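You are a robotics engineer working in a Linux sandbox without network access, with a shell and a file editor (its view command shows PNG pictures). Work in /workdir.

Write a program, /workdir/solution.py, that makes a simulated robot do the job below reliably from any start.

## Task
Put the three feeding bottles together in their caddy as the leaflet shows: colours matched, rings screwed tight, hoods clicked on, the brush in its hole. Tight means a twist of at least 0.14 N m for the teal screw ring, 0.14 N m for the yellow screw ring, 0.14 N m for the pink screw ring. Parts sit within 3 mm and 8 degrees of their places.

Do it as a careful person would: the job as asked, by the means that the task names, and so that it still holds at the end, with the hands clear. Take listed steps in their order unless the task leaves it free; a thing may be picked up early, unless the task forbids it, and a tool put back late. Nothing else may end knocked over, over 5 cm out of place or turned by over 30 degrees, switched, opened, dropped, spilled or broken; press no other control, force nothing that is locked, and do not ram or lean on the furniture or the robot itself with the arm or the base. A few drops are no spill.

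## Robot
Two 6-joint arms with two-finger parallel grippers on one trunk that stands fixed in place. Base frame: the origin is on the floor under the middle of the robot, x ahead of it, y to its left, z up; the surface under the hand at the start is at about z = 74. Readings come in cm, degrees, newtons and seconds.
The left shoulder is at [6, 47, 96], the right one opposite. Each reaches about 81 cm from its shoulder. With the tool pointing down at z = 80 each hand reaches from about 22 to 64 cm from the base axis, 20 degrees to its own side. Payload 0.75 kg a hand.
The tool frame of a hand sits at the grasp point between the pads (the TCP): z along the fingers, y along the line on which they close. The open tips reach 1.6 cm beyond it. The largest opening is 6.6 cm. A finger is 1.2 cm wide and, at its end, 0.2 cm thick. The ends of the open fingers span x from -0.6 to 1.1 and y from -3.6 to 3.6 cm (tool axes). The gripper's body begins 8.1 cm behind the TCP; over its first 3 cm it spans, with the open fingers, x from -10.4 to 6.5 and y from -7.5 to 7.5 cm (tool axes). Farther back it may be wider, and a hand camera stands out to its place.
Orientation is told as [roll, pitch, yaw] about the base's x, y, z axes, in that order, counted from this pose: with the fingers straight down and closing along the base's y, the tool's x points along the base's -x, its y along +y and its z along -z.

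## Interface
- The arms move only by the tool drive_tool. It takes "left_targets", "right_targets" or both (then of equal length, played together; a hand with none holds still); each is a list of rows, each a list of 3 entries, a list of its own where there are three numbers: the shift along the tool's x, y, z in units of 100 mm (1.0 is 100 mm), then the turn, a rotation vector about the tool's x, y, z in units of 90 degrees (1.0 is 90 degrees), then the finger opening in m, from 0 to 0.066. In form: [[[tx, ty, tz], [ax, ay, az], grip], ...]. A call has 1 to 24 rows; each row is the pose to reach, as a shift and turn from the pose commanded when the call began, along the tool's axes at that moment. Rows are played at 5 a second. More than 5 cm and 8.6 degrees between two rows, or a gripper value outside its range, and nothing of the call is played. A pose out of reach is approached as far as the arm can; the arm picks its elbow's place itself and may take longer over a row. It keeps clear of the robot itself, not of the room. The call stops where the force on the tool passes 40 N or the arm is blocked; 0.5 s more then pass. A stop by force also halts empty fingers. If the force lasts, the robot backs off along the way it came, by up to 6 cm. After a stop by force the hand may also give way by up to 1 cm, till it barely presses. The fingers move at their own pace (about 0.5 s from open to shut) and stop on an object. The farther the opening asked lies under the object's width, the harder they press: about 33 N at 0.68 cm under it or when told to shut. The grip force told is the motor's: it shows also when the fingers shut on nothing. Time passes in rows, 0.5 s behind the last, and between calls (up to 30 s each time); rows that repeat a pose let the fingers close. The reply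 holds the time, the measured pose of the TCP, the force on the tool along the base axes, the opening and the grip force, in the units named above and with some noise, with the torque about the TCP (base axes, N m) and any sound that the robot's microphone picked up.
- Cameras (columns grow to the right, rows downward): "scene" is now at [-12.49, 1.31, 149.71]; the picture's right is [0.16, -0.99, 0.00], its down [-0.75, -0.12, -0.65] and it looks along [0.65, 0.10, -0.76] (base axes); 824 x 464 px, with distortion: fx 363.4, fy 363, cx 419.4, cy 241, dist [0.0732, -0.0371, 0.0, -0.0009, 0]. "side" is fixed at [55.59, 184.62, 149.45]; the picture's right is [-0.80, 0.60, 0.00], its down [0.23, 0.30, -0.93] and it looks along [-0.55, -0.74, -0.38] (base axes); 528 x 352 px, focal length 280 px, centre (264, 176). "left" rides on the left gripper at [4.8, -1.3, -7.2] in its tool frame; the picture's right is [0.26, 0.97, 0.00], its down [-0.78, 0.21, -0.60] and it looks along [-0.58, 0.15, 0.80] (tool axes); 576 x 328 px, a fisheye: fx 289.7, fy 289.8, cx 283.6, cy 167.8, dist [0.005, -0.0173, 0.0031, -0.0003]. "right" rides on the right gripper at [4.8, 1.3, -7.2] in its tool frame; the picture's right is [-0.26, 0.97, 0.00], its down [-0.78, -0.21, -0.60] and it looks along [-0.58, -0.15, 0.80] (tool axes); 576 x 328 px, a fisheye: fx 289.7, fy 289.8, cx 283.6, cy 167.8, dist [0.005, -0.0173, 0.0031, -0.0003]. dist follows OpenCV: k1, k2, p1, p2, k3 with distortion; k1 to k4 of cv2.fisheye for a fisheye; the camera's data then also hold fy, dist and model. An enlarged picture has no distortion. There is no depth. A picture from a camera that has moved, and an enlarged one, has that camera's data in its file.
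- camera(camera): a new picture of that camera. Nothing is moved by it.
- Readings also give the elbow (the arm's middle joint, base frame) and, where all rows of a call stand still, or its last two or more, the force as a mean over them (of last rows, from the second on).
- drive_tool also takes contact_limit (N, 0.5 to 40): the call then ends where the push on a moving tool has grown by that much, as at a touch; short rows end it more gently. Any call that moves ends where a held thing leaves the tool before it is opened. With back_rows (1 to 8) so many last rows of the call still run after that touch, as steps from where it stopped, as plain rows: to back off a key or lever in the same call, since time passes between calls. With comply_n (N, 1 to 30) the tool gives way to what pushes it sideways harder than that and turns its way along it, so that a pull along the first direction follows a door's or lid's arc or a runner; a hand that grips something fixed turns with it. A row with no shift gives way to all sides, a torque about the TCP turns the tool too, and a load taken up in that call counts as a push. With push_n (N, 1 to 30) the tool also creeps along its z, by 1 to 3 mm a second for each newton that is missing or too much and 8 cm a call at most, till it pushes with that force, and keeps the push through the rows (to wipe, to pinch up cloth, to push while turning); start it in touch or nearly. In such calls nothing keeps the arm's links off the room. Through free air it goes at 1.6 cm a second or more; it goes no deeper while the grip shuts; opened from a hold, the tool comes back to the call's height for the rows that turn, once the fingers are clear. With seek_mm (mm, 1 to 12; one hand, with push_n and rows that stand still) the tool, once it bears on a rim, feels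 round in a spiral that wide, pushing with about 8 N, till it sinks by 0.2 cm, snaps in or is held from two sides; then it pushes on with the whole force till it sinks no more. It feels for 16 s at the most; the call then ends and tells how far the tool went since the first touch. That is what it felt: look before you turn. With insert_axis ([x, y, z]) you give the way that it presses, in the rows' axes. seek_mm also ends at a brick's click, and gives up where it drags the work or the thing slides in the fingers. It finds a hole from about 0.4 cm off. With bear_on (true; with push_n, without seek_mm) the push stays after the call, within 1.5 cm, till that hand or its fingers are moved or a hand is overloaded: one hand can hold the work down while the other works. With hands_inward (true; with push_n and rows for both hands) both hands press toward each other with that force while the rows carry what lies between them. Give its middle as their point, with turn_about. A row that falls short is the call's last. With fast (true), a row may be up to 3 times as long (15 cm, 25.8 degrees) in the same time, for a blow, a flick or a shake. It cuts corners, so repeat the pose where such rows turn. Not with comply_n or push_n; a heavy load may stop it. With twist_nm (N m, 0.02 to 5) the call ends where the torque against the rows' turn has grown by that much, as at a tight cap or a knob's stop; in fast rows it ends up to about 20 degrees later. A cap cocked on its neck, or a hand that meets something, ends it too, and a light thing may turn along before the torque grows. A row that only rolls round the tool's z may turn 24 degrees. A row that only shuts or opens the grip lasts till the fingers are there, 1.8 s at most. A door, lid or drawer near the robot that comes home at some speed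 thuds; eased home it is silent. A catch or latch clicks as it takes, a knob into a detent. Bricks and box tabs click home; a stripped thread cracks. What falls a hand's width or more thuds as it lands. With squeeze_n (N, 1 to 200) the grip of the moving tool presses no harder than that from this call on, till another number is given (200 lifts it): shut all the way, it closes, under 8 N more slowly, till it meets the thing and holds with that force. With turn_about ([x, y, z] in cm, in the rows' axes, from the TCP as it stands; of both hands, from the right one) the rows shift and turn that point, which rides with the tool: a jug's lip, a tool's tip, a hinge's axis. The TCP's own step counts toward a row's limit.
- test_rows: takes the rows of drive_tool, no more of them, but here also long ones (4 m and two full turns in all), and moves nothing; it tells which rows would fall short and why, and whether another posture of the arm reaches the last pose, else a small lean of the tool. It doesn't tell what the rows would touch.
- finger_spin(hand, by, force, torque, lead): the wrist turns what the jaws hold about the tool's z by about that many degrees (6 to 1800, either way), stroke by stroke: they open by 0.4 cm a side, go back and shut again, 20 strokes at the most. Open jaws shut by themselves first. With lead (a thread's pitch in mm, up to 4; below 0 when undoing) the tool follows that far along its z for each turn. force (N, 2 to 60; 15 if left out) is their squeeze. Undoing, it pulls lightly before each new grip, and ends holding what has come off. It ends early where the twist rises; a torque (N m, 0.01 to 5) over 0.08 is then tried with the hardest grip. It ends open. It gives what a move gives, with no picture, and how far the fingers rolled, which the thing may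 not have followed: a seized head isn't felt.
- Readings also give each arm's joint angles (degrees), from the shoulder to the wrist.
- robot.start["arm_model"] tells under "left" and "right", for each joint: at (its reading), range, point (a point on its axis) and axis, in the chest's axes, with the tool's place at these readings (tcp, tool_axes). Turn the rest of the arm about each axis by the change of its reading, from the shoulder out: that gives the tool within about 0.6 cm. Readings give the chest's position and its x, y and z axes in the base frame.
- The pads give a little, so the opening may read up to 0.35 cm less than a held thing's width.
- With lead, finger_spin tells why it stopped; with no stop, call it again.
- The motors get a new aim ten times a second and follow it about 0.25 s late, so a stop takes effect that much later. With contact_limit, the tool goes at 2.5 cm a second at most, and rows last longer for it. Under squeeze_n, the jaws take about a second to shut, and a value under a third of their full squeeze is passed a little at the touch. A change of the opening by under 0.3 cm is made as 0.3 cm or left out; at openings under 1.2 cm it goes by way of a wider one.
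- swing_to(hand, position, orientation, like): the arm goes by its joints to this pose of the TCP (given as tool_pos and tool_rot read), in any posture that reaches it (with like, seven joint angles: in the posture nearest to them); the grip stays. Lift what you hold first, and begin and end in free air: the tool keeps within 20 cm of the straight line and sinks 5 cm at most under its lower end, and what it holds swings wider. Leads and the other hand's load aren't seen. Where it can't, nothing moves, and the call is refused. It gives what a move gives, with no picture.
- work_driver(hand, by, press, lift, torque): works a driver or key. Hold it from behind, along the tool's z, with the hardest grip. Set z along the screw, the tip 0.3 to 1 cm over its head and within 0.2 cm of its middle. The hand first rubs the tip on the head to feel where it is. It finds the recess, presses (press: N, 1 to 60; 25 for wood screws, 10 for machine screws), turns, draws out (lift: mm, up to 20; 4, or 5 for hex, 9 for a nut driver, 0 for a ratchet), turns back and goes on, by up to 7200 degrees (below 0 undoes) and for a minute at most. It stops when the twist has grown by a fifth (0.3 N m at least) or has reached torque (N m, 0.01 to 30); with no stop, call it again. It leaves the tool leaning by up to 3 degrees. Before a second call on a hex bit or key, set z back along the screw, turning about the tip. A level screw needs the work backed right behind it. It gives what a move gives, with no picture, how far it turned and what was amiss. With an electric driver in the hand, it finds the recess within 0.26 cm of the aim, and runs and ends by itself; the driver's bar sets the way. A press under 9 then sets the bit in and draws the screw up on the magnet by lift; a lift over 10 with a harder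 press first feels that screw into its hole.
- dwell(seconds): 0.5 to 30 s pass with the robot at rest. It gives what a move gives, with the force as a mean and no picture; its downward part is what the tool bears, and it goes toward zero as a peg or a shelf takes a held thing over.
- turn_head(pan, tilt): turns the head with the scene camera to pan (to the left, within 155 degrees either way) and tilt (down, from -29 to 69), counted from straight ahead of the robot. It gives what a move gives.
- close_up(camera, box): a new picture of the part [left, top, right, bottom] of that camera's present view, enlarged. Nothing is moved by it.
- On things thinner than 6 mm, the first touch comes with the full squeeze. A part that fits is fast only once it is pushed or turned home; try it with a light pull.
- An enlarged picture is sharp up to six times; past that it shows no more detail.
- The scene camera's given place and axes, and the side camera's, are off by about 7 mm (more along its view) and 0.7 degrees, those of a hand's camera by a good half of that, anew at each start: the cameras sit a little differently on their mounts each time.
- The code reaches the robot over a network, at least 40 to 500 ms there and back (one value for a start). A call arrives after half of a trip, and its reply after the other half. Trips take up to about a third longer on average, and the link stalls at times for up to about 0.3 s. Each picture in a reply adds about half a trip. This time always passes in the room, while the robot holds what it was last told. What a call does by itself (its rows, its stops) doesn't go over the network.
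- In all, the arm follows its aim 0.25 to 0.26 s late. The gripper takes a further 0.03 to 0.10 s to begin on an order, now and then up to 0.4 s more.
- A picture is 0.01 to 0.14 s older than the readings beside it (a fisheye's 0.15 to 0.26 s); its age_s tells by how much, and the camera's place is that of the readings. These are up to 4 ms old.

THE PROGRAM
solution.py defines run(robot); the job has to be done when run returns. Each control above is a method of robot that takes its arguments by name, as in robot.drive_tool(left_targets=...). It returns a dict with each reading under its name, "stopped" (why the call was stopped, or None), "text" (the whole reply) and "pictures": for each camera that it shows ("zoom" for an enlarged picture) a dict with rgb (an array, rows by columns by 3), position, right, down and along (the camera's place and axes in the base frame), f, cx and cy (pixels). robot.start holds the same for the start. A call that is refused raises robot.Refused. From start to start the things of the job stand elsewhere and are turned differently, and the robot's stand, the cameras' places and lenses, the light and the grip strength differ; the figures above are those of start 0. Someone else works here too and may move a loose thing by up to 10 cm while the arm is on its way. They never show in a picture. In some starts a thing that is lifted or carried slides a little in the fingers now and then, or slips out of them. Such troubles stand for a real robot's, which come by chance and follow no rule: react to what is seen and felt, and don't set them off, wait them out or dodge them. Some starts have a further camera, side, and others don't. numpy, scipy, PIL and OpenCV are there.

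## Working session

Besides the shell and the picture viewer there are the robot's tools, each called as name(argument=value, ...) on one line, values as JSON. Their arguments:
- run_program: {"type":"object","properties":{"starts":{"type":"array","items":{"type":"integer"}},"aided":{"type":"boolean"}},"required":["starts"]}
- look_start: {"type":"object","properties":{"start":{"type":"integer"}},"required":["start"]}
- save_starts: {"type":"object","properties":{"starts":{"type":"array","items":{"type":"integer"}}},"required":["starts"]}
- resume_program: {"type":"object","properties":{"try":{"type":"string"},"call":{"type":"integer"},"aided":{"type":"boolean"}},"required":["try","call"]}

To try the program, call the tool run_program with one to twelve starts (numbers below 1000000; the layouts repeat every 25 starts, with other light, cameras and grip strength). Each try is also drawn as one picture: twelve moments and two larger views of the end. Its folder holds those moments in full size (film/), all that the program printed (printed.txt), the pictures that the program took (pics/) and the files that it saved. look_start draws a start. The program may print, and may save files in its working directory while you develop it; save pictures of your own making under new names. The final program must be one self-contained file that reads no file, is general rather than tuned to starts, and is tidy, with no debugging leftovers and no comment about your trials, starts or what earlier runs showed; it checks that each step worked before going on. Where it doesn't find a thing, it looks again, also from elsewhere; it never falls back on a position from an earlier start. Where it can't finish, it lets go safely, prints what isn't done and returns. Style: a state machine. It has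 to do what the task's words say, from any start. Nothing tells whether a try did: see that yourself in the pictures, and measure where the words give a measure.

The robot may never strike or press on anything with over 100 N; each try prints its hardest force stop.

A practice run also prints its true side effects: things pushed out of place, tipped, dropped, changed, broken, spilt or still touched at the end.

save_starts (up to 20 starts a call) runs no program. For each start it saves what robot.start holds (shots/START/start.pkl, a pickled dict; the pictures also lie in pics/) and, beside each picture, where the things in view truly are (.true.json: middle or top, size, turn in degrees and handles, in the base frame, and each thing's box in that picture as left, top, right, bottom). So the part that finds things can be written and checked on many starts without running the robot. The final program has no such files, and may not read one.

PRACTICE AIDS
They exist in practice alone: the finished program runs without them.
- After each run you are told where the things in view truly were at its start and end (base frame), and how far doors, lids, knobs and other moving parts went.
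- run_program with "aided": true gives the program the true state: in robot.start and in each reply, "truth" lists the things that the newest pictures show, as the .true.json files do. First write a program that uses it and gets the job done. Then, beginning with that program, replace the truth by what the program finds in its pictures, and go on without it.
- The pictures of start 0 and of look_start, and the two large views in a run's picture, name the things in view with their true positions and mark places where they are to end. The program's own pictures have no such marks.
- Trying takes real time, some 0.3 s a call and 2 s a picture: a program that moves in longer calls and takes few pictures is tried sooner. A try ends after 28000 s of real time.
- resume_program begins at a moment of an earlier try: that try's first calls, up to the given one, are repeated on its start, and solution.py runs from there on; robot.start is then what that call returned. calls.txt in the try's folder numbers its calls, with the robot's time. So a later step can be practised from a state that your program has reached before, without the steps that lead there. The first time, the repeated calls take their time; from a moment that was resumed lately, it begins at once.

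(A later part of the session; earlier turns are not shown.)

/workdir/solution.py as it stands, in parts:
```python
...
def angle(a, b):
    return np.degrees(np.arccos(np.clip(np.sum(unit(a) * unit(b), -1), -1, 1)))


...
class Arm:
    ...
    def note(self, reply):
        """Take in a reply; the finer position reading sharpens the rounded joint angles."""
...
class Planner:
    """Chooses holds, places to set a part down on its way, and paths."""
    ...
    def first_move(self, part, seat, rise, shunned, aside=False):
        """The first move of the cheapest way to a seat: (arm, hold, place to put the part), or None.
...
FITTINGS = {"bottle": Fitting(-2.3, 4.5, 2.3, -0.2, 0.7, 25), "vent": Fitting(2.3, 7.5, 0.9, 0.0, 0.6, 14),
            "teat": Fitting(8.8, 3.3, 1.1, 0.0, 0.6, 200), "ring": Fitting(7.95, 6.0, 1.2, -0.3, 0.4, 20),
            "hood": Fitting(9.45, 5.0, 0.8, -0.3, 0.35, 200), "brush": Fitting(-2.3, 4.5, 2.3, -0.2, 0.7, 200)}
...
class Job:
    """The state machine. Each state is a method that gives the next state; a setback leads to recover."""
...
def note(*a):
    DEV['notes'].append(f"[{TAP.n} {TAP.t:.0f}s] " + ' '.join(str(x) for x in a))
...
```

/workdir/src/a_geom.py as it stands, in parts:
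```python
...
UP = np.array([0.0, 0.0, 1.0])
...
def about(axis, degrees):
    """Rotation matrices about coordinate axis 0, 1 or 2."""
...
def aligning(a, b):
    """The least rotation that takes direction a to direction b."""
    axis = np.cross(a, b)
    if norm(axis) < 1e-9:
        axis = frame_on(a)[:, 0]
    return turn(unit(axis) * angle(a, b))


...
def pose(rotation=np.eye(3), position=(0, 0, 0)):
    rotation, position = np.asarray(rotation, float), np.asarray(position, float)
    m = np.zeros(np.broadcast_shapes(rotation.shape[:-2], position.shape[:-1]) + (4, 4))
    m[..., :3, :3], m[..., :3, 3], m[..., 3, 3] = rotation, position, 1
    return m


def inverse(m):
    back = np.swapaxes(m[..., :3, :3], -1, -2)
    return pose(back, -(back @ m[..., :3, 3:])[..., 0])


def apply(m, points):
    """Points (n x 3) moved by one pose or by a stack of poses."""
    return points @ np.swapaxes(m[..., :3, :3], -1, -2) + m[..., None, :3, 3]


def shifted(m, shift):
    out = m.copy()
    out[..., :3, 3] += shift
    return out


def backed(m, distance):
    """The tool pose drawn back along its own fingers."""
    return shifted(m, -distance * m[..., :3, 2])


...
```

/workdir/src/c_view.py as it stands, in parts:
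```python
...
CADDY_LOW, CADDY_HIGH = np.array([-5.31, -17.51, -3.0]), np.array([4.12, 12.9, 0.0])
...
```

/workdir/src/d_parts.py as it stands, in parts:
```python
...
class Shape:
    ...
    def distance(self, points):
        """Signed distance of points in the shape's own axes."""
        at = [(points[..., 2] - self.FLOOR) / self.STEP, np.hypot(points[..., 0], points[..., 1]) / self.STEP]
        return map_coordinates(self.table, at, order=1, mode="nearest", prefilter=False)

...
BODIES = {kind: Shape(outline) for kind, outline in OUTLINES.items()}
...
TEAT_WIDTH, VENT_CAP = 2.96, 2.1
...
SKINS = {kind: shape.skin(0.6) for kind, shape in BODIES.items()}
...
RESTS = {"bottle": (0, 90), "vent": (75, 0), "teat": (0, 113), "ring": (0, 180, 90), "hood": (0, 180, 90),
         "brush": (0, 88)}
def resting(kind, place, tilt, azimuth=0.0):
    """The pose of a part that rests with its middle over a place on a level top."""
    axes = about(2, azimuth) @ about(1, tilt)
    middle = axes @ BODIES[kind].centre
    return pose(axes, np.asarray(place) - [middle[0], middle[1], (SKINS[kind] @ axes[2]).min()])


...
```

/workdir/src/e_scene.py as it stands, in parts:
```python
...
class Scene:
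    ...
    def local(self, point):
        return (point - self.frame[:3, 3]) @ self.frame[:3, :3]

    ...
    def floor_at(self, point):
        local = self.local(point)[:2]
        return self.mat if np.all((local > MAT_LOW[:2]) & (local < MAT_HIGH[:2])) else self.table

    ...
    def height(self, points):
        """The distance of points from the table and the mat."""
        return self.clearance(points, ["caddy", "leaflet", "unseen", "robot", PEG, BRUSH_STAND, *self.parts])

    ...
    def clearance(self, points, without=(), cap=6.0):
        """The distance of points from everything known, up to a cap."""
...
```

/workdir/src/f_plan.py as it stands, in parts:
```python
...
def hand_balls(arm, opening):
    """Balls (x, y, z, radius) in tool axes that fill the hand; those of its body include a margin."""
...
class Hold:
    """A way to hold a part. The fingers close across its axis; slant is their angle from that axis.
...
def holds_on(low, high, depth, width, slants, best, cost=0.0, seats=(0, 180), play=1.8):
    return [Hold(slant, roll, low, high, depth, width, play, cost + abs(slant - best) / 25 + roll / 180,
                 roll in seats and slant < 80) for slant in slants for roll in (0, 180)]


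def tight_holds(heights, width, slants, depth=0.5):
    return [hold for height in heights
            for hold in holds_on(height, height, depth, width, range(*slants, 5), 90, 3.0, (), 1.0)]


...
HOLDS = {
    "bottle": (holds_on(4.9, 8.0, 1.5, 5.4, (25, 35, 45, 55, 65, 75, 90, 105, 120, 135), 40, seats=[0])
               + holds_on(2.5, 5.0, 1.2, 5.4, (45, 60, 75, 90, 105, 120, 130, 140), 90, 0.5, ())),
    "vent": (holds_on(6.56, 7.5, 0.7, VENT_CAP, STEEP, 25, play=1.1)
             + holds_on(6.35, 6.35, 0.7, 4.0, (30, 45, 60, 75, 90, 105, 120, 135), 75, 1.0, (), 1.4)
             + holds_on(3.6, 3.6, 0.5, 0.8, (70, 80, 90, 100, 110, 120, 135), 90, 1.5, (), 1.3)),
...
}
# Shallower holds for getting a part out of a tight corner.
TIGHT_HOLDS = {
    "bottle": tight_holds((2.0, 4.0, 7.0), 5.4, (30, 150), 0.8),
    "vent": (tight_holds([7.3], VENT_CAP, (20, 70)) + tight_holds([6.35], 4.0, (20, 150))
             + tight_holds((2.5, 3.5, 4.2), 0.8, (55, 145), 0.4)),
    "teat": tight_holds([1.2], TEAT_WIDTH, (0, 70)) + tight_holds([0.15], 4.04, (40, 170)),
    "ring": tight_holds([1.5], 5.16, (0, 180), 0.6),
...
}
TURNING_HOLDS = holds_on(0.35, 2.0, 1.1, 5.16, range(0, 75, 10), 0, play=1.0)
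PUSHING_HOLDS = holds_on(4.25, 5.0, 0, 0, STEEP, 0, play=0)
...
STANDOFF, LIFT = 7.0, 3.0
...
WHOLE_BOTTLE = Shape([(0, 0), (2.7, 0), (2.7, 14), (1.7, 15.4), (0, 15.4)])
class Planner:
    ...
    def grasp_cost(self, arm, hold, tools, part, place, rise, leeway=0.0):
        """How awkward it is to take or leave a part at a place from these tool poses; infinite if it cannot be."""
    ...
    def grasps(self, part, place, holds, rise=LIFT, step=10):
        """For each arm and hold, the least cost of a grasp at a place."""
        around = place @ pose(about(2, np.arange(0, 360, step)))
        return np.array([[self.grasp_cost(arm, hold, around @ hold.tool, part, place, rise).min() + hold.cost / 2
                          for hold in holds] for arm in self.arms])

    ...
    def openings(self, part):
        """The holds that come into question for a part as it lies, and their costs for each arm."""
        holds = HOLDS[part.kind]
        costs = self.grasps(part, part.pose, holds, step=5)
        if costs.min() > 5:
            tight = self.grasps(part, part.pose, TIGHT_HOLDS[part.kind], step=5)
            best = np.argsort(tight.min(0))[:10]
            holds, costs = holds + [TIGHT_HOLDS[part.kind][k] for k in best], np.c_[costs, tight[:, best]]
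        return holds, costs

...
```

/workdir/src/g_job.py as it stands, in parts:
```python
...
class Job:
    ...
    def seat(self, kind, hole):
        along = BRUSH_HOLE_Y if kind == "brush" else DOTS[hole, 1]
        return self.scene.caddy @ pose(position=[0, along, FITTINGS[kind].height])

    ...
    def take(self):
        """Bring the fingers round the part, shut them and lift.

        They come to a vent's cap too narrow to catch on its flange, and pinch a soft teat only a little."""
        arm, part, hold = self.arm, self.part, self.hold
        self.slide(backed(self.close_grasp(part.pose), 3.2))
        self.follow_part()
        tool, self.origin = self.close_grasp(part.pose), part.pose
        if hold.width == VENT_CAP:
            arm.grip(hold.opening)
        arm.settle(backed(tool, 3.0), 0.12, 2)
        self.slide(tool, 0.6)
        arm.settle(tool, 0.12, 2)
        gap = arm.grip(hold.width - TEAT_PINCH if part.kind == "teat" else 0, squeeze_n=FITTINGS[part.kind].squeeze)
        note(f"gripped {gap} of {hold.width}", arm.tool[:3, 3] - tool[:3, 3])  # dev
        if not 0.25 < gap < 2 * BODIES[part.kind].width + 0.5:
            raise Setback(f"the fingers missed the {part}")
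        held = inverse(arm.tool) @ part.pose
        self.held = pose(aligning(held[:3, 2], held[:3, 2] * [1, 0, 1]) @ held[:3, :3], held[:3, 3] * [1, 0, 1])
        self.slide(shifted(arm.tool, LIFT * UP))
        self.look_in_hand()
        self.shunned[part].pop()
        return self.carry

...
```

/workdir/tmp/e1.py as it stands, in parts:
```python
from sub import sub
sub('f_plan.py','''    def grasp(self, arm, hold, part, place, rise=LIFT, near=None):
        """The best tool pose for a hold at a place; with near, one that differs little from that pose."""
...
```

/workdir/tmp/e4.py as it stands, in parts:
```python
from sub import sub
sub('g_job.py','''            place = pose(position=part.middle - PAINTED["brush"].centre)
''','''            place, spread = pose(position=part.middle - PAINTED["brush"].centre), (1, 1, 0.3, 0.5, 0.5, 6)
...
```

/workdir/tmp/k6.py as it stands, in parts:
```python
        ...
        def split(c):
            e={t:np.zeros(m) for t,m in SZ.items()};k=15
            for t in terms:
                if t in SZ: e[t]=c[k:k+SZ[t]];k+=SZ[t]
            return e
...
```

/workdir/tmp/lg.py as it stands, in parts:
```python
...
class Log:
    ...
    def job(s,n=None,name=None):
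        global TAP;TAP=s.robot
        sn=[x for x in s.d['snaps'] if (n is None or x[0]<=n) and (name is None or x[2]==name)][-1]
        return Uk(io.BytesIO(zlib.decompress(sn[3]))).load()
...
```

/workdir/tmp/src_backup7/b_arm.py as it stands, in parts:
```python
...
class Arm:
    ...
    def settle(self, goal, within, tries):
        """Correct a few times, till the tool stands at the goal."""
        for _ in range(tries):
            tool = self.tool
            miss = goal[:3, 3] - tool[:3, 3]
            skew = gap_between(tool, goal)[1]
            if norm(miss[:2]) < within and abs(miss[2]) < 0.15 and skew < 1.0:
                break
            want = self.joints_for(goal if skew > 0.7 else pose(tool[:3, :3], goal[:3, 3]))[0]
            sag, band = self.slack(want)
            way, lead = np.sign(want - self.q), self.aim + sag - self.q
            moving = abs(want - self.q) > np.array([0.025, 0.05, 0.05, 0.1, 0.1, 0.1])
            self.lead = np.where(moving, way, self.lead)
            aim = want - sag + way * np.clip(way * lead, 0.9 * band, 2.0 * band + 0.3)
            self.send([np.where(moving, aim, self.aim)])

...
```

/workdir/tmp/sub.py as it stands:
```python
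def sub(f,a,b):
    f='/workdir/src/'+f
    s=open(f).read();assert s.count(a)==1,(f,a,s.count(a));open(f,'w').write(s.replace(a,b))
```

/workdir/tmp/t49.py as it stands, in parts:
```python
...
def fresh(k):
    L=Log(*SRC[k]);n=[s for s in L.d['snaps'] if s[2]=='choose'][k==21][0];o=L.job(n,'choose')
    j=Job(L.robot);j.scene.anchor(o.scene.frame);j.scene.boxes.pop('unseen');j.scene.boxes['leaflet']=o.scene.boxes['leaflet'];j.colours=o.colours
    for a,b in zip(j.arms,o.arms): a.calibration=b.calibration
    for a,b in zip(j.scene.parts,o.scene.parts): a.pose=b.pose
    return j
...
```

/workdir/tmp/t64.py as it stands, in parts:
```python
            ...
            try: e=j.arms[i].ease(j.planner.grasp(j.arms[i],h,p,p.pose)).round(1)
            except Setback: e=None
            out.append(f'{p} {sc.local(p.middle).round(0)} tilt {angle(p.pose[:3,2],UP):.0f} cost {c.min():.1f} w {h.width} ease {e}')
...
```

```bash
cd /workdir/tmp; export OMP_NUM_THREADS=1 OPENBLAS_NUM_THREADS=1; cat > t65.py <<'E'
from t49 import *
L=Log(30,135);j=L.job(173,'choose');sc=j.scene;pl=j.planner
p=j.part;a=j.arms[0];print(a.upper,a.fore,a.hand,a.shoulder,CADDY_LOW,CADDY_HIGH,sc.caddy[:3,3],a.limits)
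def terms(arm,hold,tools,part,place,rise=LIFT):
    balls = hand_balls(arm, hold.opening)
    ease = arm.ease(np.stack([tools, backed(tools, STANDOFF), shifted(tools, rise * UP)])).min(0)
    points = apply(np.stack([backed(tools, d) for d in (0, 1.5, 3.5, 6)]), balls[:, :3])
    room = (sc.clearance(points, [part, "table", "mat"]) - balls[:, 3]).min((0, 2))
    own = (BODIES[part.kind].distance(apply(inverse(place), points)) - balls[:, 3]).min((0, 2))
    ground = (sc.height(points[0]) - balls[:, 3]).min(1)
    return np.c_[ease,room,own,ground]
res=[]
for arm in j.arms:
  for h in (1.0,1.5,2.5,3.5,4.2):
    for s in range(40,150,10):
      for r in (0,180):
        for d in (-60,-45,-30,-15,0,15,30,45,60):
            H=Hold(s,r+d,h,h,0.4,0.8,1.6,5,False);T=p.pose@pose(about(2,np.arange(0,360,5)))@H.tool
            T=T[(T[:,2,2]<-.2)&(arm.ease(T)>-2)]
            if not len(T): continue
            t=terms(arm,H,T,p,p.pose);m=np.minimum(t[:,0]/3,t[:,1:].min(1)+.25);k=m.argmax();res.append((m[k],arm.name,h,s,r+d,t[k],T[k][:3,2],T[k][2,1]))
res.sort(key=lambda r:-r[0])
for r in res[:15]: print(*r)
E
python3 t65.py
```

```text
30.58802706942702 30.0040880547968 19.97244351600475 [ 6. 47. 96.] [ -5.31 -17.51  -3.  ] [ 4.12 12.9   0.  ] [53.64  1.26 78.13] [[-175.  175.]
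 [-104.   70.]
 [   2.  178.]
 [-175.  175.]
 [-105.  126.]
 [-175.  175.]]
-0.1130636404039933 left 1.0 110 30 [-0.34 -0.06  0.34 -0.35] [ 0.41 -0.35 -0.84] -0.07192098717933867
-0.12475224845499988 left 1.0 110 45 [-0.33 -0.37  0.03 -0.35] [ 0.41 -0.35 -0.84] 0.06823185530302649
-0.1461516216766275 left 3.5 120 0 [-0.44 -0.36  0.81 -0.34] [ 0.56 -0.34 -0.76] -0.328305613530087
-0.15768011813639293 left 1.5 110 30 [-0.06 -0.32  0.34 -0.41] [ 0.4  -0.43 -0.81] -0.1471474227185189
-0.1600382617272326 left 4.2 120 0 [-0.48 -0.35  0.39 -0.05] [ 0.55 -0.41 -0.73] -0.4088145183903236
-0.20619096024518324 left 2.5 120 0 [-0.24 -0.46  0.81 -0.43] [ 0.57 -0.27 -0.78] -0.24529810471453695
-0.24017101707442223 left 4.2 120 -15 [-0.46 -0.49  0.1  -0.35] [ 0.55 -0.41 -0.73] -0.5369126208795193
-0.24280963440312564 left 1.5 110 195 [-0.55 -0.21  0.62 -0.49] [ 0.41 -0.35 -0.84] 0.2071725332404828
-0.2662942928588403 left 1.0 110 15 [-0.33  0.3   0.61 -0.52] [ 0.41 -0.35 -0.84] -0.20717253324048282
-0.2960769000315604 left 3.5 120 -15 [-0.41  0.14  0.63 -0.55] [ 0.56 -0.34 -0.76] -0.4633118236800086
-0.29812618954015124 left 1.0 110 195 [ 0.07 -0.26  0.62 -0.55] [ 0.41 -0.35 -0.84] 0.2071725332404828
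-0.3076900399114635 left 3.5 120 -60 [-0.29 -0.56 -0.49 -0.56] [ 0.56 -0.34 -0.76] -0.6533239603170251
-0.30771801021040934 left 3.5 120 120 [-0.35 -0.56 -0.56 -0.56] [ 0.56 -0.34 -0.76] 0.6533239603170252
-0.3077704484220145 left 2.5 110 15 [-0.61 -0.    0.61 -0.56] [ 0.39 -0.5  -0.78] -0.3660066087660584
-0.313966454814955 left 1.0 110 0 [ 0.5   0.35  0.81 -0.56] [ 0.4  -0.43 -0.81] -0.4088145183903236
```

```bash
cd /workdir/runs; for k in 1 2 3 9 10 11 13 15 18 20 21 22 23; do echo "== layout $k"; for d in $(ls -d 02[0-9]_start* 030_start* | grep -v _from); do s=${d#*start}; s=${s%%_*}; if [ $((s%25)) -eq $k ]; then echo "$d: $(grep -a -h -i 'setback\|Not done' $d/printed.txt | cut -c1-70 | sed 's/Setback: //' | tr '\n' ';' | cut -c1-330)"; fi; done; done
```

```text
== layout 1
025_start51: 
026_start76: the purple vent is not where it was;there is no room for the left hand at the tan teat;the tan teat is not where it was;
028_start101: the right arm was stopped: stopped in row 2 (right hand): the;
== layout 2
025_start52: 
026_start77: the tan teat is not in the hand;the tan teat does not sit in its place;
028_start102: the right arm was stopped: stopped in row 1 (right hand): the;the tan teat is not where it was;
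== layout 3
025_start53: the fingers missed the teal ring;Not done: teal ring, teal hood, yellow hood, pink hood, orange brush;
026_start78: the right arm was stopped: stopped in row 4 (right hand): the;the left arm was stopped: stopped in row 5 (left hand): the h;
028_start103: the pink ring does not sit straight;there is no room for the right hand at the yellow hood;
== layout 9
020_start34: the fingers missed the teal ring;the tan teat is not in the hand;the tan teat is not in the hand;the tan teat is not in the hand;the tan teat is not in the hand;the tan teat is not in the hand;the tan teat is not in the hand;the tan teat is not in the hand;the tan teat is not in the hand;the tan teat does not sit in its place;No
025_start59: 
026_start84: Not done: pink bottle, purple vent, purple vent, purple vent, tan teat;
027_start109: the teal ring is not where it was;
030_start134: 
== layout 10
020_start35: there is no room for the right hand at the purple vent;the right arm was stopped: stopped in row 4 (right hand): the;there is no room for the right hand at the tan teat;the left arm was stopped: stopped in row 1 (left hand): the h;the tan teat sits askew in the hand;there is no room for the left hand at the tan teat;there is no 
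024_start10: dropped for the test;
025_start60: 
026_start85: 
027_start110: the purple vent is not where it was;
030_start135: the fingers missed the purple vent;Not done: purple vent, tan teat, tan teat, tan teat, teal ring, yellow;
== layout 11
020_start36: the tan teat does not sit in its place;the left arm was stopped: stopped in row 4 (left hand): the h;the tan teat does not sit in its place;Not done: tan teat, tan teat, teal ring, yellow ring, pink ring, teal ;
024_start11: dropped for the test;
025_start61: 
026_start86: the right arm was stopped: stopped in row 5 (right hand): the;
028_start111: the left arm was stopped: stopped in row 2 (left hand): the h;the teal hood is not where it was;
== layout 13
020_start38: the right arm was stopped: stopped in row 3 (right hand): the;the left arm was stopped: stopped in row 4 (left hand): the h;the tan teat is not where it was;the tan teat does not sit in its place;the tan teat is not in the hand;
024_start13: dropped for the test;
026_start88: the right arm was stopped: stopped in row 9 (right hand): the;the fingers missed the teal ring;
028_start113: there is no room for the right hand at the yellow hood;
== layout 15
020_start40: the left arm was stopped: stopped in row 3 (left hand): the h;there is no room for the left hand at the purple vent;the tan teat is not in the hand;the left arm was stopped: stopped in row 6 (left hand): the h;there is no room for the right hand at the tan teat;the tan teat sits askew in the hand;the tan teat does not sit in its
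027_start90: the right arm was stopped: stopped in row 7 (right hand): the;there is no room for the left hand at the tan teat;row 1 steps farther than a row can; nothing moved;the right arm was stopped: stopped in row 4 (right hand): the;
030_start140: there is no room for the right hand at the teal ring;the purple vent is not where it was;the left arm was stopped: stopped in row 5 (left hand): the h;the left arm was stopped: stopped in row 1 (left hand): the h;
== layout 18
021_start43: the yellow hood is not where it was;the orange brush does not go into its place;Not done: orange brush;
025_start68: 
026_start93: 
028_start118: the right arm was stopped: stopped in row 1 (right hand): the;
== layout 20
021_start45: the left arm was stopped: stopped in row 5 (left hand): the h;the purple vent is not where it was;the tan teat is not in the hand;the tan teat is not where it was;the tan teat is not where it was;there is no room for the left hand at the tan teat;the pink ring does not go into its place;the pink ring does not go into its place;t
022_start45: 
023_start45: 
025_start70: the left arm was stopped: stopped in row 1 (left hand): the h;Not done: purple vent, tan teat, teal ring, yellow ring, pink ring, te;
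028_start120: the tan teat is not in the hand;
== layout 21
021_start46: the teal bottle is not in the hand;row 1 steps farther than a row can; nothing moved;there is no room for the right hand at the yellow ring;
027_start96: there is no room for the left hand at the yellow bottle;the right arm was stopped: stopped in row 7 (right hand): the;
030_start121: the left arm was stopped: stopped in row 6 (left hand): the h;
== layout 22
021_start47: the tan teat is not where it was;
027_start97: the yellow ring is not where it was;
030_start122: the yellow ring is not where it was;the teal hood is not where it was;the teal hood is not where it was;
== layout 23
021_start48: the left arm was stopped: stopped in row 18 (left hand): the ;the left arm was stopped: stopped in row 7 (left hand): the h;the left arm was stopped: stopped in row 1 (left hand): the h;the left arm was stopped: stopped in row 4 (left hand): the h;
027_start98: the left arm was stopped: stopped in row 14 (left hand): the ;
030_start123: the tan teat is not in the hand;the pink ring sits askew in the hand;
```

```bash
cd /workdir/tmp; export OMP_NUM_THREADS=1 OPENBLAS_NUM_THREADS=1; cat > t66.py <<'E'
from t49 import *
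k=int(sys.argv[1]);bottles=int(sys.argv[2])
j=fresh(k);sc=j.scene;pl=j.planner;rng=np.random.default_rng(k)
for p in sc.parts: p.pose=None
if bottles: sc.posts=sc.posts+[(WHOLE_BOTTLE,j.seat('bottle',h)) for h in range(3)]
def need(part,holds):
    best=(9,None)
    for arm in j.arms:
        for H in holds:
            T=part.pose@pose(about(2,np.arange(0,360,5)))@H.tool
            T=T[(T[:,2,2]<-.2)&(arm.ease(T)>-.1)]
            if not len(T): continue
            T=T[arm.ease(np.stack([backed(T, STANDOFF), shifted(T, LIFT * UP)])).min(0)>-.1]
            if not len(T): continue
            balls = hand_balls(arm, H.opening)
            points = apply(np.stack([backed(T, d) for d in (0, 1.5, 3.5, 6)]), balls[:, :3])
            room = (sc.clearance(points, [part, "table", "mat"]) - balls[:, 3]).min((0, 2))
            own = (BODIES[part.kind].distance(apply(inverse(part.pose), points)) - balls[:, 3]).min((0, 2))
            ground = (sc.height(points[0]) - balls[:, 3]).min(1)
            v=-np.min([room,own,ground],0)-.25
            if v.min()<best[0]: best=(v.min(),H)
    return best[0]
EXTRA={'vent':[Hold(s,r+d,h,h,0.25,0.8,1.3,5,False) for h in (1.0,2.5,4.2) for s in range(50,140,10) for r in (0,180) for d in (-35,0,35)],
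 'ring':[Hold(s,r+d,h,h,0.3,5.16,1.0,5,False) for h in (1.7,) for s in range(0,180,10) for r in (0,180) for d in (-15,0,15)],
 'hood':[Hold(s,r+d,h,h,0.3,5.1,1.0,5,False) for h in (1.6,2.6) for s in range(0,180,10) for r in (0,180) for d in (-15,0,15)],
 'teat':[Hold(s,r+d,h,h,0.3,w,1.3,5,False) for h,w in ((1.2,2.96),(3.3,1.1)) for s in range(0,180,10) for r in (0,180) for d in (-25,0,25)],
 'bottle':[Hold(s,r+d,h,h,0.5,w,1.0,5,False) for h,w in ((1.2,5.4),(5,5.4),(10,4.2)) for s in range(0,180,10) for r in (0,180) for d in (-15,0,15)]}
for kind in ('bottle','vent','teat','ring','hood')[bottles:]:
    p=[q for q in sc.parts if q.kind==kind][0];n=0;res=[]
    while n<40:
        spot=sc.spot(rng.uniform(5,16),rng.uniform(-20,18));spot[2]=sc.floor_at(spot)
        tilt=rng.choice(RESTS[kind][:1] if kind=='vent' else RESTS[kind]);P=resting(kind,spot,tilt,rng.uniform(0,360));sk=apply(P,SKINS[kind])
        if sc.clearance(sk,[p,'table','mat']).min()<0.1 or sc.clearance(sk,[p]).min()<-0.2: continue
        p.pose=P;n+=1;c=pl.openings(p)[1].min()
        if not np.isfinite(c): res.append((need(p,HOLDS[kind]+TIGHT_HOLDS[kind]),need(p,EXTRA[kind])))
    res=np.array(res).reshape(-1,2)
    print(kind,'no plan',len(res),'of',n,'| present holds with leeway .15 .3 .6:',[(res[:,0]<l).sum() for l in (.15,.3,.6)],'extra 0 .15 .3 .6:',[(res[:,1]<l).sum() for l in (0,.15,.3,.6)],flush=True)
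    p.pose=None
E
(time python3 t66.py 10 0 > o1.txt) 2>&1 | grep real & (python3 t66.py 10 1 > o2.txt); wait; cat o1.txt; echo; cat o2.txt
```

```text
real	0m29.070s
bottle no plan 3 of 40 | present holds with leeway .15 .3 .6: [np.int64(1), np.int64(1), np.int64(3)] extra 0 .15 .3 .6: [np.int64(2), np.int64(3), np.int64(3), np.int64(3)]
vent no plan 2 of 40 | present holds with leeway .15 .3 .6: [np.int64(0), np.int64(0), np.int64(0)] extra 0 .15 .3 .6: [np.int64(0), np.int64(0), np.int64(0), np.int64(0)]
teat no plan 13 of 40 | present holds with leeway .15 .3 .6: [np.int64(2), np.int64(3), np.int64(7)] extra 0 .15 .3 .6: [np.int64(8), np.int64(10), np.int64(11), np.int64(13)]
ring no plan 9 of 40 | present holds with leeway .15 .3 .6: [np.int64(2), np.int64(3), np.int64(4)] extra 0 .15 .3 .6: [np.int64(5), np.int64(6), np.int64(6), np.int64(6)]
hood no plan 1 of 40 | present holds with leeway .15 .3 .6: [np.int64(0), np.int64(0), np.int64(0)] extra 0 .15 .3 .6: [np.int64(0), np.int64(0), np.int64(0), np.int64(1)]

vent no plan 16 of 40 | present holds with leeway .15 .3 .6: [np.int64(0), np.int64(1), np.int64(2)] extra 0 .15 .3 .6: [np.int64(2), np.int64(2), np.int64(3), np.int64(4)]
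teat no plan 16 of 40 | present holds with leeway .15 .3 .6: [np.int64(1), np.int64(2), np.int64(2)] extra 0 .15 .3 .6: [np.int64(4), np.int64(4), np.int64(4), np.int64(6)]
ring no plan 25 of 40 | present holds with leeway .15 .3 .6: [np.int64(0), np.int64(3), np.int64(8)] extra 0 .15 .3 .6: [np.int64(3), np.int64(4), np.int64(5), np.int64(11)]
hood no plan 17 of 40 | present holds with leeway .15 .3 .6: [np.int64(2), np.int64(7), np.int64(8)] extra 0 .15 .3 .6: [np.int64(8), np.int64(9), np.int64(9), np.int64(9)]
```

```bash
cd /workdir/tmp; export OMP_NUM_THREADS=1 OPENBLAS_NUM_THREADS=1; cat > t67.py <<'E'
from t49 import *
def terms(sc,arm,hold,tools,part,place,rise=LIFT):
    balls = hand_balls(arm, hold.opening)
    ease = arm.ease(np.stack([tools, backed(tools, STANDOFF), shifted(tools, rise * UP)])).min(0)
    points = apply(np.stack([backed(tools, d) for d in (0, 1.5, 3.5, 6)]), balls[:, :3])
    room = (sc.clearance(points, [part, "table", "mat"]) - balls[:, 3]).min((0, 2))
    own = (BODIES[part.kind].distance(apply(inverse(place), points)) - balls[:, 3]).min((0, 2))
    ground = (sc.height(points[0]) - balls[:, 3]).min(1)
    return np.c_[ease,room,own,ground][0]
def show(j,p,H,c,lab):
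    i,m=np.unravel_index(c.argmin(),c.shape);h=H[m]
    if not np.isfinite(c.min()): print('   ',lab,'none');return
    T=p.pose@pose(about(2,np.arange(0,360,5)))@h.tool;k=j.planner.grasp_cost(j.arms[i],h,T,p,p.pose,LIFT).argmin()
    print('   ',lab,j.arms[i].name,f'cost {c.min():.1f} w {h.width} h {h.height:.1f} slant {h.slant} roll {h.roll} ease/room/own/ground',terms(j.scene,j.arms[i],h,T[k:k+1],p,p.pose),'tilt y',T[k][2,1].round(2))
EXTRA={'vent':[Hold(s,r+d,h,h,0.45,0.8,1.5,3,False) for h in (1.5,2.5,3.5,4.2) for s in range(50,140,5) for r in (0,180) for d in (-30,-15,15,30)],
 'ring':[Hold(s,r+d,h,h,0.6,5.16,1.2,3,False) for h in (1.5,) for s in range(0,180,5) for r in (0,180) for d in (-15,-8,8,15)]}
for k in (2,3,9,10,11,13,15,18,19,20,21,22,23):
    j=fresh(k);sc=j.scene
    for p in sc.parts:
        if p.pose is None: continue
        H,c=j.planner.openings(p)
        if c.min()>4:
            print(k,p,sc.local(p.middle).round(0),p.pose[:3,2]);show(j,p,H,c,'now')
            show(j,p,EXTRA[p.kind],j.planner.grasps(p,p.pose,EXTRA[p.kind],step=5),'skew')
E
python3 t67.py
```

```text
2 purple vent [ 8. -2. -2.] [-0.04  0.97  0.25]
    now right cost 4.4 w 0.8 h 3.6 slant 110 roll 0 ease/room/own/ground [0.24 0.45 0.67 0.38] tilt y -0.11
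    skew right cost 5.1 w 0.8 h 4.2 slant 110 roll 165 ease/room/own/ground [0.04 0.47 0.11 0.37] tilt y 0.26
3 teal ring [ 10. -17.  -2.] [-0.    0.07  1.  ]
    now right cost 10.6 w 5.16 h 1.5 slant 45 roll 0 ease/room/own/ground [ 0.5  -0.1   0.5   0.51] tilt y -0.05
    skew right cost 2.5 w 5.16 h 1.5 slant 45 roll 15 ease/room/own/ground [1.   0.65 0.42 0.45] tilt y 0.12
9 teal ring [ 9. -9. -2.] [-0.    0.04  1.  ]
    now right cost 4.1 w 5.16 h 1.5 slant 35 roll 0 ease/room/own/ground [1.41 0.22 0.72 0.31] tilt y -0.04
    skew right cost 2.1 w 5.16 h 1.5 slant 35 roll 15 ease/room/own/ground [1.93 0.78 0.47 0.37] tilt y 0.11
10 purple vent [ 8. -3. -2.] [ 0.58 -0.77  0.25]
    now right cost 9.2 w 2.1 h 7.3 slant 65 roll 180 ease/room/own/ground [ 0.17  0.52 -0.06  0.58] tilt y -0.68
    skew none
11 purple vent [ 9. 13. -2.] [-0.35 -0.91  0.24]
    now left cost 10.4 w 0.8 h 3.5 slant 70 roll 180 ease/room/own/ground [0.36 0.02 0.31 0.23] tilt y -0.56
    skew left cost 6.5 w 0.8 h 3.5 slant 85 roll 15 ease/room/own/ground [0.29 0.42 0.19 0.1 ] tilt y 0.51
13 purple vent [ 5. 23. -2.] [ 0.97 -0.06  0.26]
    now left cost 8.1 w 0.8 h 2.5 slant 105 roll 0 ease/room/own/ground [4.41 0.09 0.51 0.13] tilt y -0.17
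    skew left cost 3.2 w 0.8 h 2.5 slant 105 roll 30 ease/room/own/ground [4.43 0.7  0.28 0.13] tilt y 0.1
15 teal ring [ 9. -7. -2.] [0.03 0.04 1.  ]
    now right cost 9.8 w 5.16 h 1.5 slant 40 roll 0 ease/room/own/ground [ 0.49 -0.05  0.5   0.61] tilt y -0.02
    skew right cost 4.8 w 5.16 h 1.5 slant 40 roll 15 ease/room/own/ground [0.76 0.34 0.44 0.23] tilt y 0.14
18 purple vent [ 9. 13. -2.] [ 0.95 -0.17  0.25]
    now left cost 10.7 w 0.8 h 4.2 slant 115 roll 0 ease/room/own/ground [ 0.5  -0.12  0.39  0.22] tilt y -0.1
    skew left cost 6.6 w 0.8 h 3.5 slant 105 roll 30 ease/room/own/ground [0.22 0.26 0.22 0.12] tilt y 0.01
19 pink ring [-10. -17.  -2.] [0.   0.03 1.  ]
    now right cost 4.3 w 5.16 h 1.5 slant 55 roll 0 ease/room/own/ground [6.18 0.64 0.5  0.31] tilt y -0.01
    skew right cost 2.5 w 5.16 h 1.5 slant 20 roll -15 ease/room/own/ground [1.06 0.67 0.55 0.49] tilt y -0.06
20 purple vent [ 9. -4. -2.] [-0.03  0.97  0.26]
    now right cost 9.5 w 0.8 h 3.5 slant 105 roll 180 ease/room/own/ground [0.01 0.18 0.52 0.1 ] tilt y 0.44
    skew none
21 teal ring [  9. -16.  -2.] [0.02 0.06 1.  ]
    now right cost 4.6 w 5.16 h 1.5 slant 35 roll 0 ease/room/own/ground [1.14 0.24 0.72 0.19] tilt y -0.05
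    skew right cost 1.8 w 5.16 h 1.5 slant 30 roll 15 ease/room/own/ground [1.23 1.1  0.5  0.43] tilt y 0.08
22 purple vent [ 8. -2. -2.] [-0.01 -0.97  0.24]
    now right cost 7.1 w 2.1 h 7.5 slant 45 roll 0 ease/room/own/ground [1.03 0.01 0.08 0.88] tilt y 0.24
    skew none
23 purple vent [ 5. 24. -2.] [ 0.95 -0.16  0.26]
    now left cost 6.9 w 0.8 h 2.5 slant 95 roll 0 ease/room/own/ground [7.8  0.06 0.53 0.35] tilt y 0.01
    skew left cost 4.6 w 0.8 h 3.5 slant 100 roll -15 ease/room/own/ground [5.65 0.35 0.45 0.31] tilt y -0.19
```

```bash
cd /workdir; cp -r src tmp/src_backup8; cat build.py src/x_dev.py
```

```text
import sys,glob,re,pickle,base64,zlib
src=''.join(open(f).read() for f in sorted(glob.glob('/workdir/src/[a-w]_*.py')))
args=sys.argv[1:]
if 'final' in args:
    open('/workdir/solution.py','w').write(re.sub(r'\n *note\(.*\)  # dev','',src));sys.exit()
extra=''.join(open(f'/workdir/src/{a}').read() for a in args if a.endswith('.py'));args=[a for a in args if not a.endswith('.py')]
body=src[src.index('    # -- states'):]
states=re.findall(r'    def (\w+)\(self\):',body+extra)
res='None'
if args:
    d=pickle.load(open(glob.glob(f'/workdir/runs/{args[0]}*')[0]+'/log.pkl','rb'))
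    s=[s for s in d['snaps'] if s[0]==int(args[1]) and (len(args)<4 or s[2]==args[3])][0]
    print('resume',s[:3])
    blob=pickle.dumps((s[0],args[2] if len(args)>2 else s[2],s[3],{k:d['start'][k] for k in ('pictures','arm_model')}))
    res=f'__import__("pickle").loads(__import__("base64").b64decode({base64.b64encode(blob)!r}))'
open('/workdir/solution.py','w').write(src+extra+f'\nSTATES={states!r}\nRESUME={res}\n'+open('/workdir/src/x_dev.py').read())


import pickle, time, traceback, base64, zlib, copy
np.set_printoptions(linewidth=200, suppress=True, precision=2)
CAP = globals().get("CAP", 3000)
class Tap:
    def __init__(s, robot, first=0): s._r, s.n, s.start, s.t, s.log, s.truth = robot, first, robot.start, 0, [], {}
    def __getattr__(s, name):
        f = getattr(s._r, name)
        if name == 'Refused': return f
        def call(**kw):
            s.n += 1
            if s.t > CAP: raise KeyboardInterrupt('time cap')
            r = f(**kw)
            s.t = r.get('time', s.t)
            s.log.append((s.n, name, {k: (v if not k.endswith('targets') else len(v)) for k, v in kw.items()}, {k: v for k, v in r.items() if k not in ('pictures',)}))
            return r
        return call
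DEV = dict(views={}, snaps=[], notes=[])
_vi = View.__init__
def _view_init(self, arm, picture):
    _vi(self, arm, picture); self.number = arm.robot.n
    DEV['views'][self.number] = dict(hand=arm.name, q=self.q, gap=self.gap, lens=self.lens, cal=arm.calibration.copy(), white=arm.white.copy())
View.__init__ = _view_init
def note(*a):
    DEV['notes'].append(f"[{TAP.n} {TAP.t:.0f}s] " + ' '.join(str(x) for x in a))
class Pk(pickle.Pickler):
    def persistent_id(s, o):
        if isinstance(o, Tap): return ('robot',)
        if isinstance(o, Shape):
            for k, v in globals().items():
                if v is o: return ('global', k)
        if isinstance(o, Hold):
            for k, v in HOLDS.items():
                if o in v: return ('hold', k, v.index(o))
        if isinstance(o, type) and o.__name__ in ('Sighting', 'Job', 'Arm', 'Scene', 'Planner', 'Part', 'View', 'Hold') : return ('global', o.__name__)
        if isinstance(o, np.ndarray) and o.size > 50000: return ('none',)
class Uk(pickle.Unpickler):
    def persistent_load(s, p):
        return {'robot': lambda: TAP, 'global': lambda: globals()[p[1]], 'hold': lambda: HOLDS[p[1]][p[2]], 'none': lambda: None}[p[0]]()
View.__getstate__ = lambda s: {k: v for k, v in s.__dict__.items() if k in ('arm', 'lens', 'q', 'gap', 'number', 'tool', 'camera', 'eye')}
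Arm.__getstate__ = lambda s: {k: (v if k != 'reply' else None) for k, v in s.__dict__.items()}
import io
def snap(job, name):
    b = io.BytesIO(); Pk(b).dump(job); DEV['snaps'].append((TAP.n, TAP.t, name, zlib.compress(b.getvalue())))
def unsnap(b): return Uk(io.BytesIO(zlib.decompress(b))).load()
def dev_save():
    st = dict(TAP.start); st['pictures'] = {h: dict(st['pictures'][h], rgb=np.zeros((328, 576, 0))) for h in HANDS}
    pickle.dump(dict(DEV, start=st, log=TAP.log), open('log.pkl', 'wb'))
    open('notes.txt', 'w').write('\n'.join(DEV['notes']) + '\n')
def _watch(name):
    f = getattr(Job, name)
    def g(self):
        snap(self, name); note('STATE', name, getattr(self, 'part', '') or '')
        try: return f(self)
        except (Setback, TAP.Refused) as e: note('SETBACK', e); raise
    g.__name__ = name
    setattr(Job, name, g)
import inspect
for _n, _f in list(vars(Job).items()):
    if inspect.isfunction(_f) and _f.__code__.co_argcount == 1 and _n not in ('run',) and _f.__code__.co_firstlineno >= Job.begin.__code__.co_firstlineno * 0 and _n in STATES: _watch(_n)
def run(robot):
    global TAP
    TAP = Tap(robot, RESUME[0] if RESUME else 0); t0 = time.process_time()
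    if RESUME:
        TAP.start = dict(robot.start); TAP.start.update(RESUME[3])
        job = unsnap(RESUME[2]); job.begin = getattr(job, RESUME[1])
        for a in job.arms: a.reply = robot.start
        for p in job.scene.parts:
            pass
        job.views = []
    else: job = Job(TAP)
    try: job.run()
    except BaseException: print(traceback.format_exc()[-1500:])
    finally:
        job.__dict__.pop('begin', None); snap(job, 'end'); dev_save(); print(f'calls {TAP.n} time {TAP.t:.0f} cpu {time.process_time() - t0:.0f} views {len(DEV["views"])} rss {__import__("resource").getrusage(0).ru_maxrss // 1024}')
_send = Arm.send
def _logged(self, aims, **o):
    r = _send(self, aims, **o)
    DEV.setdefault('aims', []).append((TAP.n, self.name, np.array(aims[-1]), self.q.copy(), r))
    return r
Arm.send = _logged
```

```bash
cd /workdir/tmp; export OMP_NUM_THREADS=1 OPENBLAS_NUM_THREADS=1; cat > e10.py <<'E'
from sub import sub
sub('f_plan.py','''def tight_holds(heights, width, slants, depth=0.5):
    return [hold for height in heights
            for hold in holds_on(height, height, depth, width, range(*slants, 5), 90, 3.0, (), 1.0)]
''','''def tight_holds(pinches, skews, share=1.0):
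    """Shallow holds; at a price they come askew, so that the shutting fingers turn the part, or are less deep."""
    return [Hold(slant, roll + skew, height, height, share * depth, width, 1.0 + abs(skew) / 60,
                 3.0 + abs(slant - 90) / 25 + roll / 180 + abs(skew) / 3 + 30 * (1 - share), False)
            for heights, width, slants, depth in pinches for height in heights for slant in range(*slants, 5)
            for roll in (0, 180) for skew in skews]
''')
s=open('/workdir/src/f_plan.py').read()
a=s[s.index('# Shallower holds for getting'):s.index('TURNING_HOLDS =')]
sub('f_plan.py',a,'''# Where a part can be pinched to get it out of a tight corner: heights, width, range of slants, depth.
PINCHES = {
    "bottle": [((2.0, 4.0, 7.0), 5.4, (30, 150), 0.8)],
    "vent": [([7.3], VENT_CAP, (20, 70), 0.5), ([6.35], 4.0, (20, 150), 0.5),
             ((1.3, 2.5, 3.5, 4.2), 0.8, (55, 145), 0.4)],
    "teat": [([1.2], TEAT_WIDTH, (0, 70), 0.5), ([0.15], 4.04, (40, 170), 0.5), ([3.2], 1.05, (0, 120), 0.5)],
    "ring": [([1.5], 5.16, (0, 180), 0.6)],
    "hood": [((1.6, 2.2), 5.1, (0, 180), 0.6)],
    "brush": [((3.0, 5.0), 1.2, (40, 140), 0.5)],
}
# Sets of holds, each with the cost of all others from which on it comes into question.
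TIGHT_HOLDS = {kind: [(5, tight_holds(pinches, [0])), (9, tight_holds(pinches, (-15, 15))),
                      (14, tight_holds(pinches, range(-30, 31, 15), 0.55))] for kind, pinches in PINCHES.items()}
''')
sub('f_plan.py','''        if costs.min() > 5:
            tight = self.grasps(part, part.pose, TIGHT_HOLDS[part.kind], step=5)
            best = np.argsort(tight.min(0))[:10]
            holds, costs = holds + [TIGHT_HOLDS[part.kind][k] for k in best], np.c_[costs, tight[:, best]]
''','''        for bound, others in TIGHT_HOLDS[part.kind]:
            if costs.min() > bound:
                tight = self.grasps(part, part.pose, others, step=5)
                best = np.argsort(tight.min(0))[:10]
                holds, costs = holds + [others[k] for k in best], np.c_[costs, tight[:, best]]
''')
sub('g_job.py','''        arm.settle(tool, 0.12, 2)
        gap =''','''        arm.settle(tool, 0.12 if arm.ease(tool) > 2.4 else 0.3, 2)
        gap =''')
sub('g_job.py','''        They come to a vent's cap too narrow to catch on its flange, and pinch a soft teat only a little."""''',
'''        They come to a vent's cap too narrow to catch on its flange, and pinch a soft teat only a little.
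        An arm that is stretched out overshoots small corrections, so it makes none beside the part."""''')
sub('b_arm.py','abs(miss[2]) < 0.15 and skew','abs(miss[2]) < max(within, 0.15) and skew')
sub('g_job.py','''        self.held = pose(aligning(held[:3, 2], held[:3, 2] * [1, 0, 1]) @ held[:3, :3], held[:3, 3] * [1, 0, 1])
''','''        self.held = pose(aligning(held[:3, 2], held[:3, 2] * [1, 0, 1])) @ held
        self.held[1, 3] = 0
''')
E
python3 e10.py; cat > t68.py <<'E'
from t49 import *
import time
exec(open('t67.py').read().split('EXTRA=')[0].split('import *')[1])
L=Log(30,135);j=L.job(173,'choose');t=time.time();H,c=j.planner.openings(j.part);print(time.time()-t);show(j,j.part,H,c,'135')
for k in (2,3,9,10,11,13,15,18,19,20,21,22,23):
    j=fresh(k);sc=j.scene
    for p in sc.parts:
        if p.pose is None: continue
        t=time.time();H,c=j.planner.openings(p)
        if c.min()>4: print(k,p,sc.local(p.middle).round(0),p.pose[:3,2],round(time.time()-t,1));show(j,p,H,c,'now')
E
python3 t68.py
```

```text
1.5929999351501465
    135 left cost 23.4 w 0.8 h 1.3 slant 115 roll 15 ease/room/own/ground [ 0.02 -0.09  0.47 -0.2 ] tilt y -0.11
2 purple vent [ 8. -2. -2.] [-0.04  0.97  0.25] 0.1
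    now right cost 4.4 w 0.8 h 3.6 slant 110 roll 0 ease/room/own/ground [0.24 0.45 0.67 0.38] tilt y -0.11
3 teal ring [ 10. -17.  -2.] [-0.    0.07  1.  ] 0.2
    now right cost 5.9 w 5.16 h 1.5 slant 45 roll 15 ease/room/own/ground [1.   0.65 0.44 0.45] tilt y 0.12
9 teal ring [ 9. -9. -2.] [-0.    0.04  1.  ] 0.0
    now right cost 4.1 w 5.16 h 1.5 slant 35 roll 0 ease/room/own/ground [1.41 0.22 0.72 0.31] tilt y -0.04
10 purple vent [ 8. -3. -2.] [ 0.58 -0.77  0.25] 1.2
    now right cost 9.2 w 2.1 h 7.3 slant 65 roll 180 ease/room/own/ground [ 0.17  0.52 -0.06  0.58] tilt y -0.68
11 purple vent [ 9. 13. -2.] [-0.35 -0.91  0.24] 1.3
    now left cost 8.0 w 0.8 h 3.5 slant 85 roll 15 ease/room/own/ground [0.34 0.45 0.17 0.21] tilt y 0.51
13 purple vent [ 5. 23. -2.] [ 0.97 -0.06  0.26] 0.6
    now left cost 7.6 w 0.8 h 1.3 slant 90 roll 0 ease/room/own/ground [1.66 0.1  0.54 0.1 ] tilt y -0.0
15 teal ring [ 9. -7. -2.] [0.03 0.04 1.  ] 0.2
    now right cost 8.4 w 5.16 h 1.5 slant 40 roll 15 ease/room/own/ground [0.76 0.34 0.47 0.22] tilt y 0.14
18 purple vent [ 9. 13. -2.] [ 0.95 -0.17  0.25] 1.0
    now left cost 9.2 w 4.0 h 6.3 slant 120 roll 15 ease/room/own/ground [0.1  0.24 0.67 0.76] tilt y 0.0
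19 pink ring [-10. -17.  -2.] [0.   0.03 1.  ] 0.6
    now right cost 4.3 w 5.16 h 1.5 slant 55 roll 0 ease/room/own/ground [6.18 0.64 0.5  0.31] tilt y -0.01
20 purple vent [ 9. -4. -2.] [-0.03  0.97  0.26] 1.1
    now right cost 9.5 w 0.8 h 3.5 slant 105 roll 180 ease/room/own/ground [0.01 0.18 0.52 0.1 ] tilt y 0.44
21 teal ring [  9. -16.  -2.] [0.02 0.06 1.  ] 0.0
    now right cost 4.6 w 5.16 h 1.5 slant 35 roll 0 ease/room/own/ground [1.14 0.24 0.72 0.19] tilt y -0.05
22 purple vent [ 8. -2. -2.] [-0.01 -0.97  0.24] 0.4
    now right cost 7.1 w 2.1 h 7.5 slant 45 roll 0 ease/room/own/ground [1.03 0.01 0.08 0.88] tilt y 0.24
23 purple vent [ 5. 24. -2.] [ 0.95 -0.16  0.26] 0.9
    now left cost 5.8 w 0.8 h 1.3 slant 90 roll 0 ease/room/own/ground [ 7.46  0.44  0.54 -0.01] tilt y 0.09
```

```bash
cd /workdir; cat > src/x_short.py <<'E'


_openings = Planner.openings
TESTS = [("teat", 0, lambda h: h.width < 2), ("ring", 1, lambda h: True), ("vent", 2, lambda h: h.width < 1 and abs(h.roll % 180 - 90) == 60),
         ("hood", 2, lambda h: h.roll % 180), ("teat", 1, lambda h: h.width > 2), ("ring", 2, lambda h: h.roll % 180 == 0), ("bottle", 1, lambda h: True)]
def _choose(self):
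    self.tested = getattr(self, "tested", 0)
    rng = np.random.default_rng(int(self.scene.caddy[0, 3] * 1000) + self.tested)
    while True:
        Planner.openings = _openings
        hard = [p for p in self.scene.parts if p.pose is not None and self.tested == 0 and self.moves < 4 and self.planner.openings(p)[1].min() > 4]
        if hard:
            part = hard[0]
        elif self.tested < len(TESTS):
            kind, tier, keep = TESTS[self.tested]
            self.tested += 1
            known = [p for p in self.scene.parts if p.kind == kind and p.pose is not None]
            part = known[rng.integers(len(known))]
            holds = [h for h in TIGHT_HOLDS[kind][tier][1] if keep(h)]
            holds = [holds[k] for k in rng.permutation(len(holds))[:60]]
            costs = self.planner.grasps(part, part.pose, holds, step=5)
            best = np.argsort(costs.min(0))[:6]
            Planner.openings = lambda s, p: (HOLDS[kind] + [holds[k] for k in best], np.c_[np.full((2, len(HOLDS[kind])), np.inf), costs[:, best]])
        else:
            return self.finish
        move = self.planner.first_move(part, self.seat(part.kind, 1), FITTINGS[part.kind].rise, self.shunned[part], True)
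        Planner.openings = _openings
        note("TEST", self.tested, part, f"tilt {angle(part.pose[:3, 2], UP):.0f}", move and (move[0].name, move[1].slant, move[1].roll, move[1].width, move[1].height))
        self.moves += 1
        if move:
            self.part, (self.arm, self.hold, self.place), self.hole = part, move, None
            return self.inspect
Job.choose = _choose
E
python3 build.py x_short.py; python3 -c "import ast;ast.parse(open('solution.py').read())"
```

```text
(no output)
```

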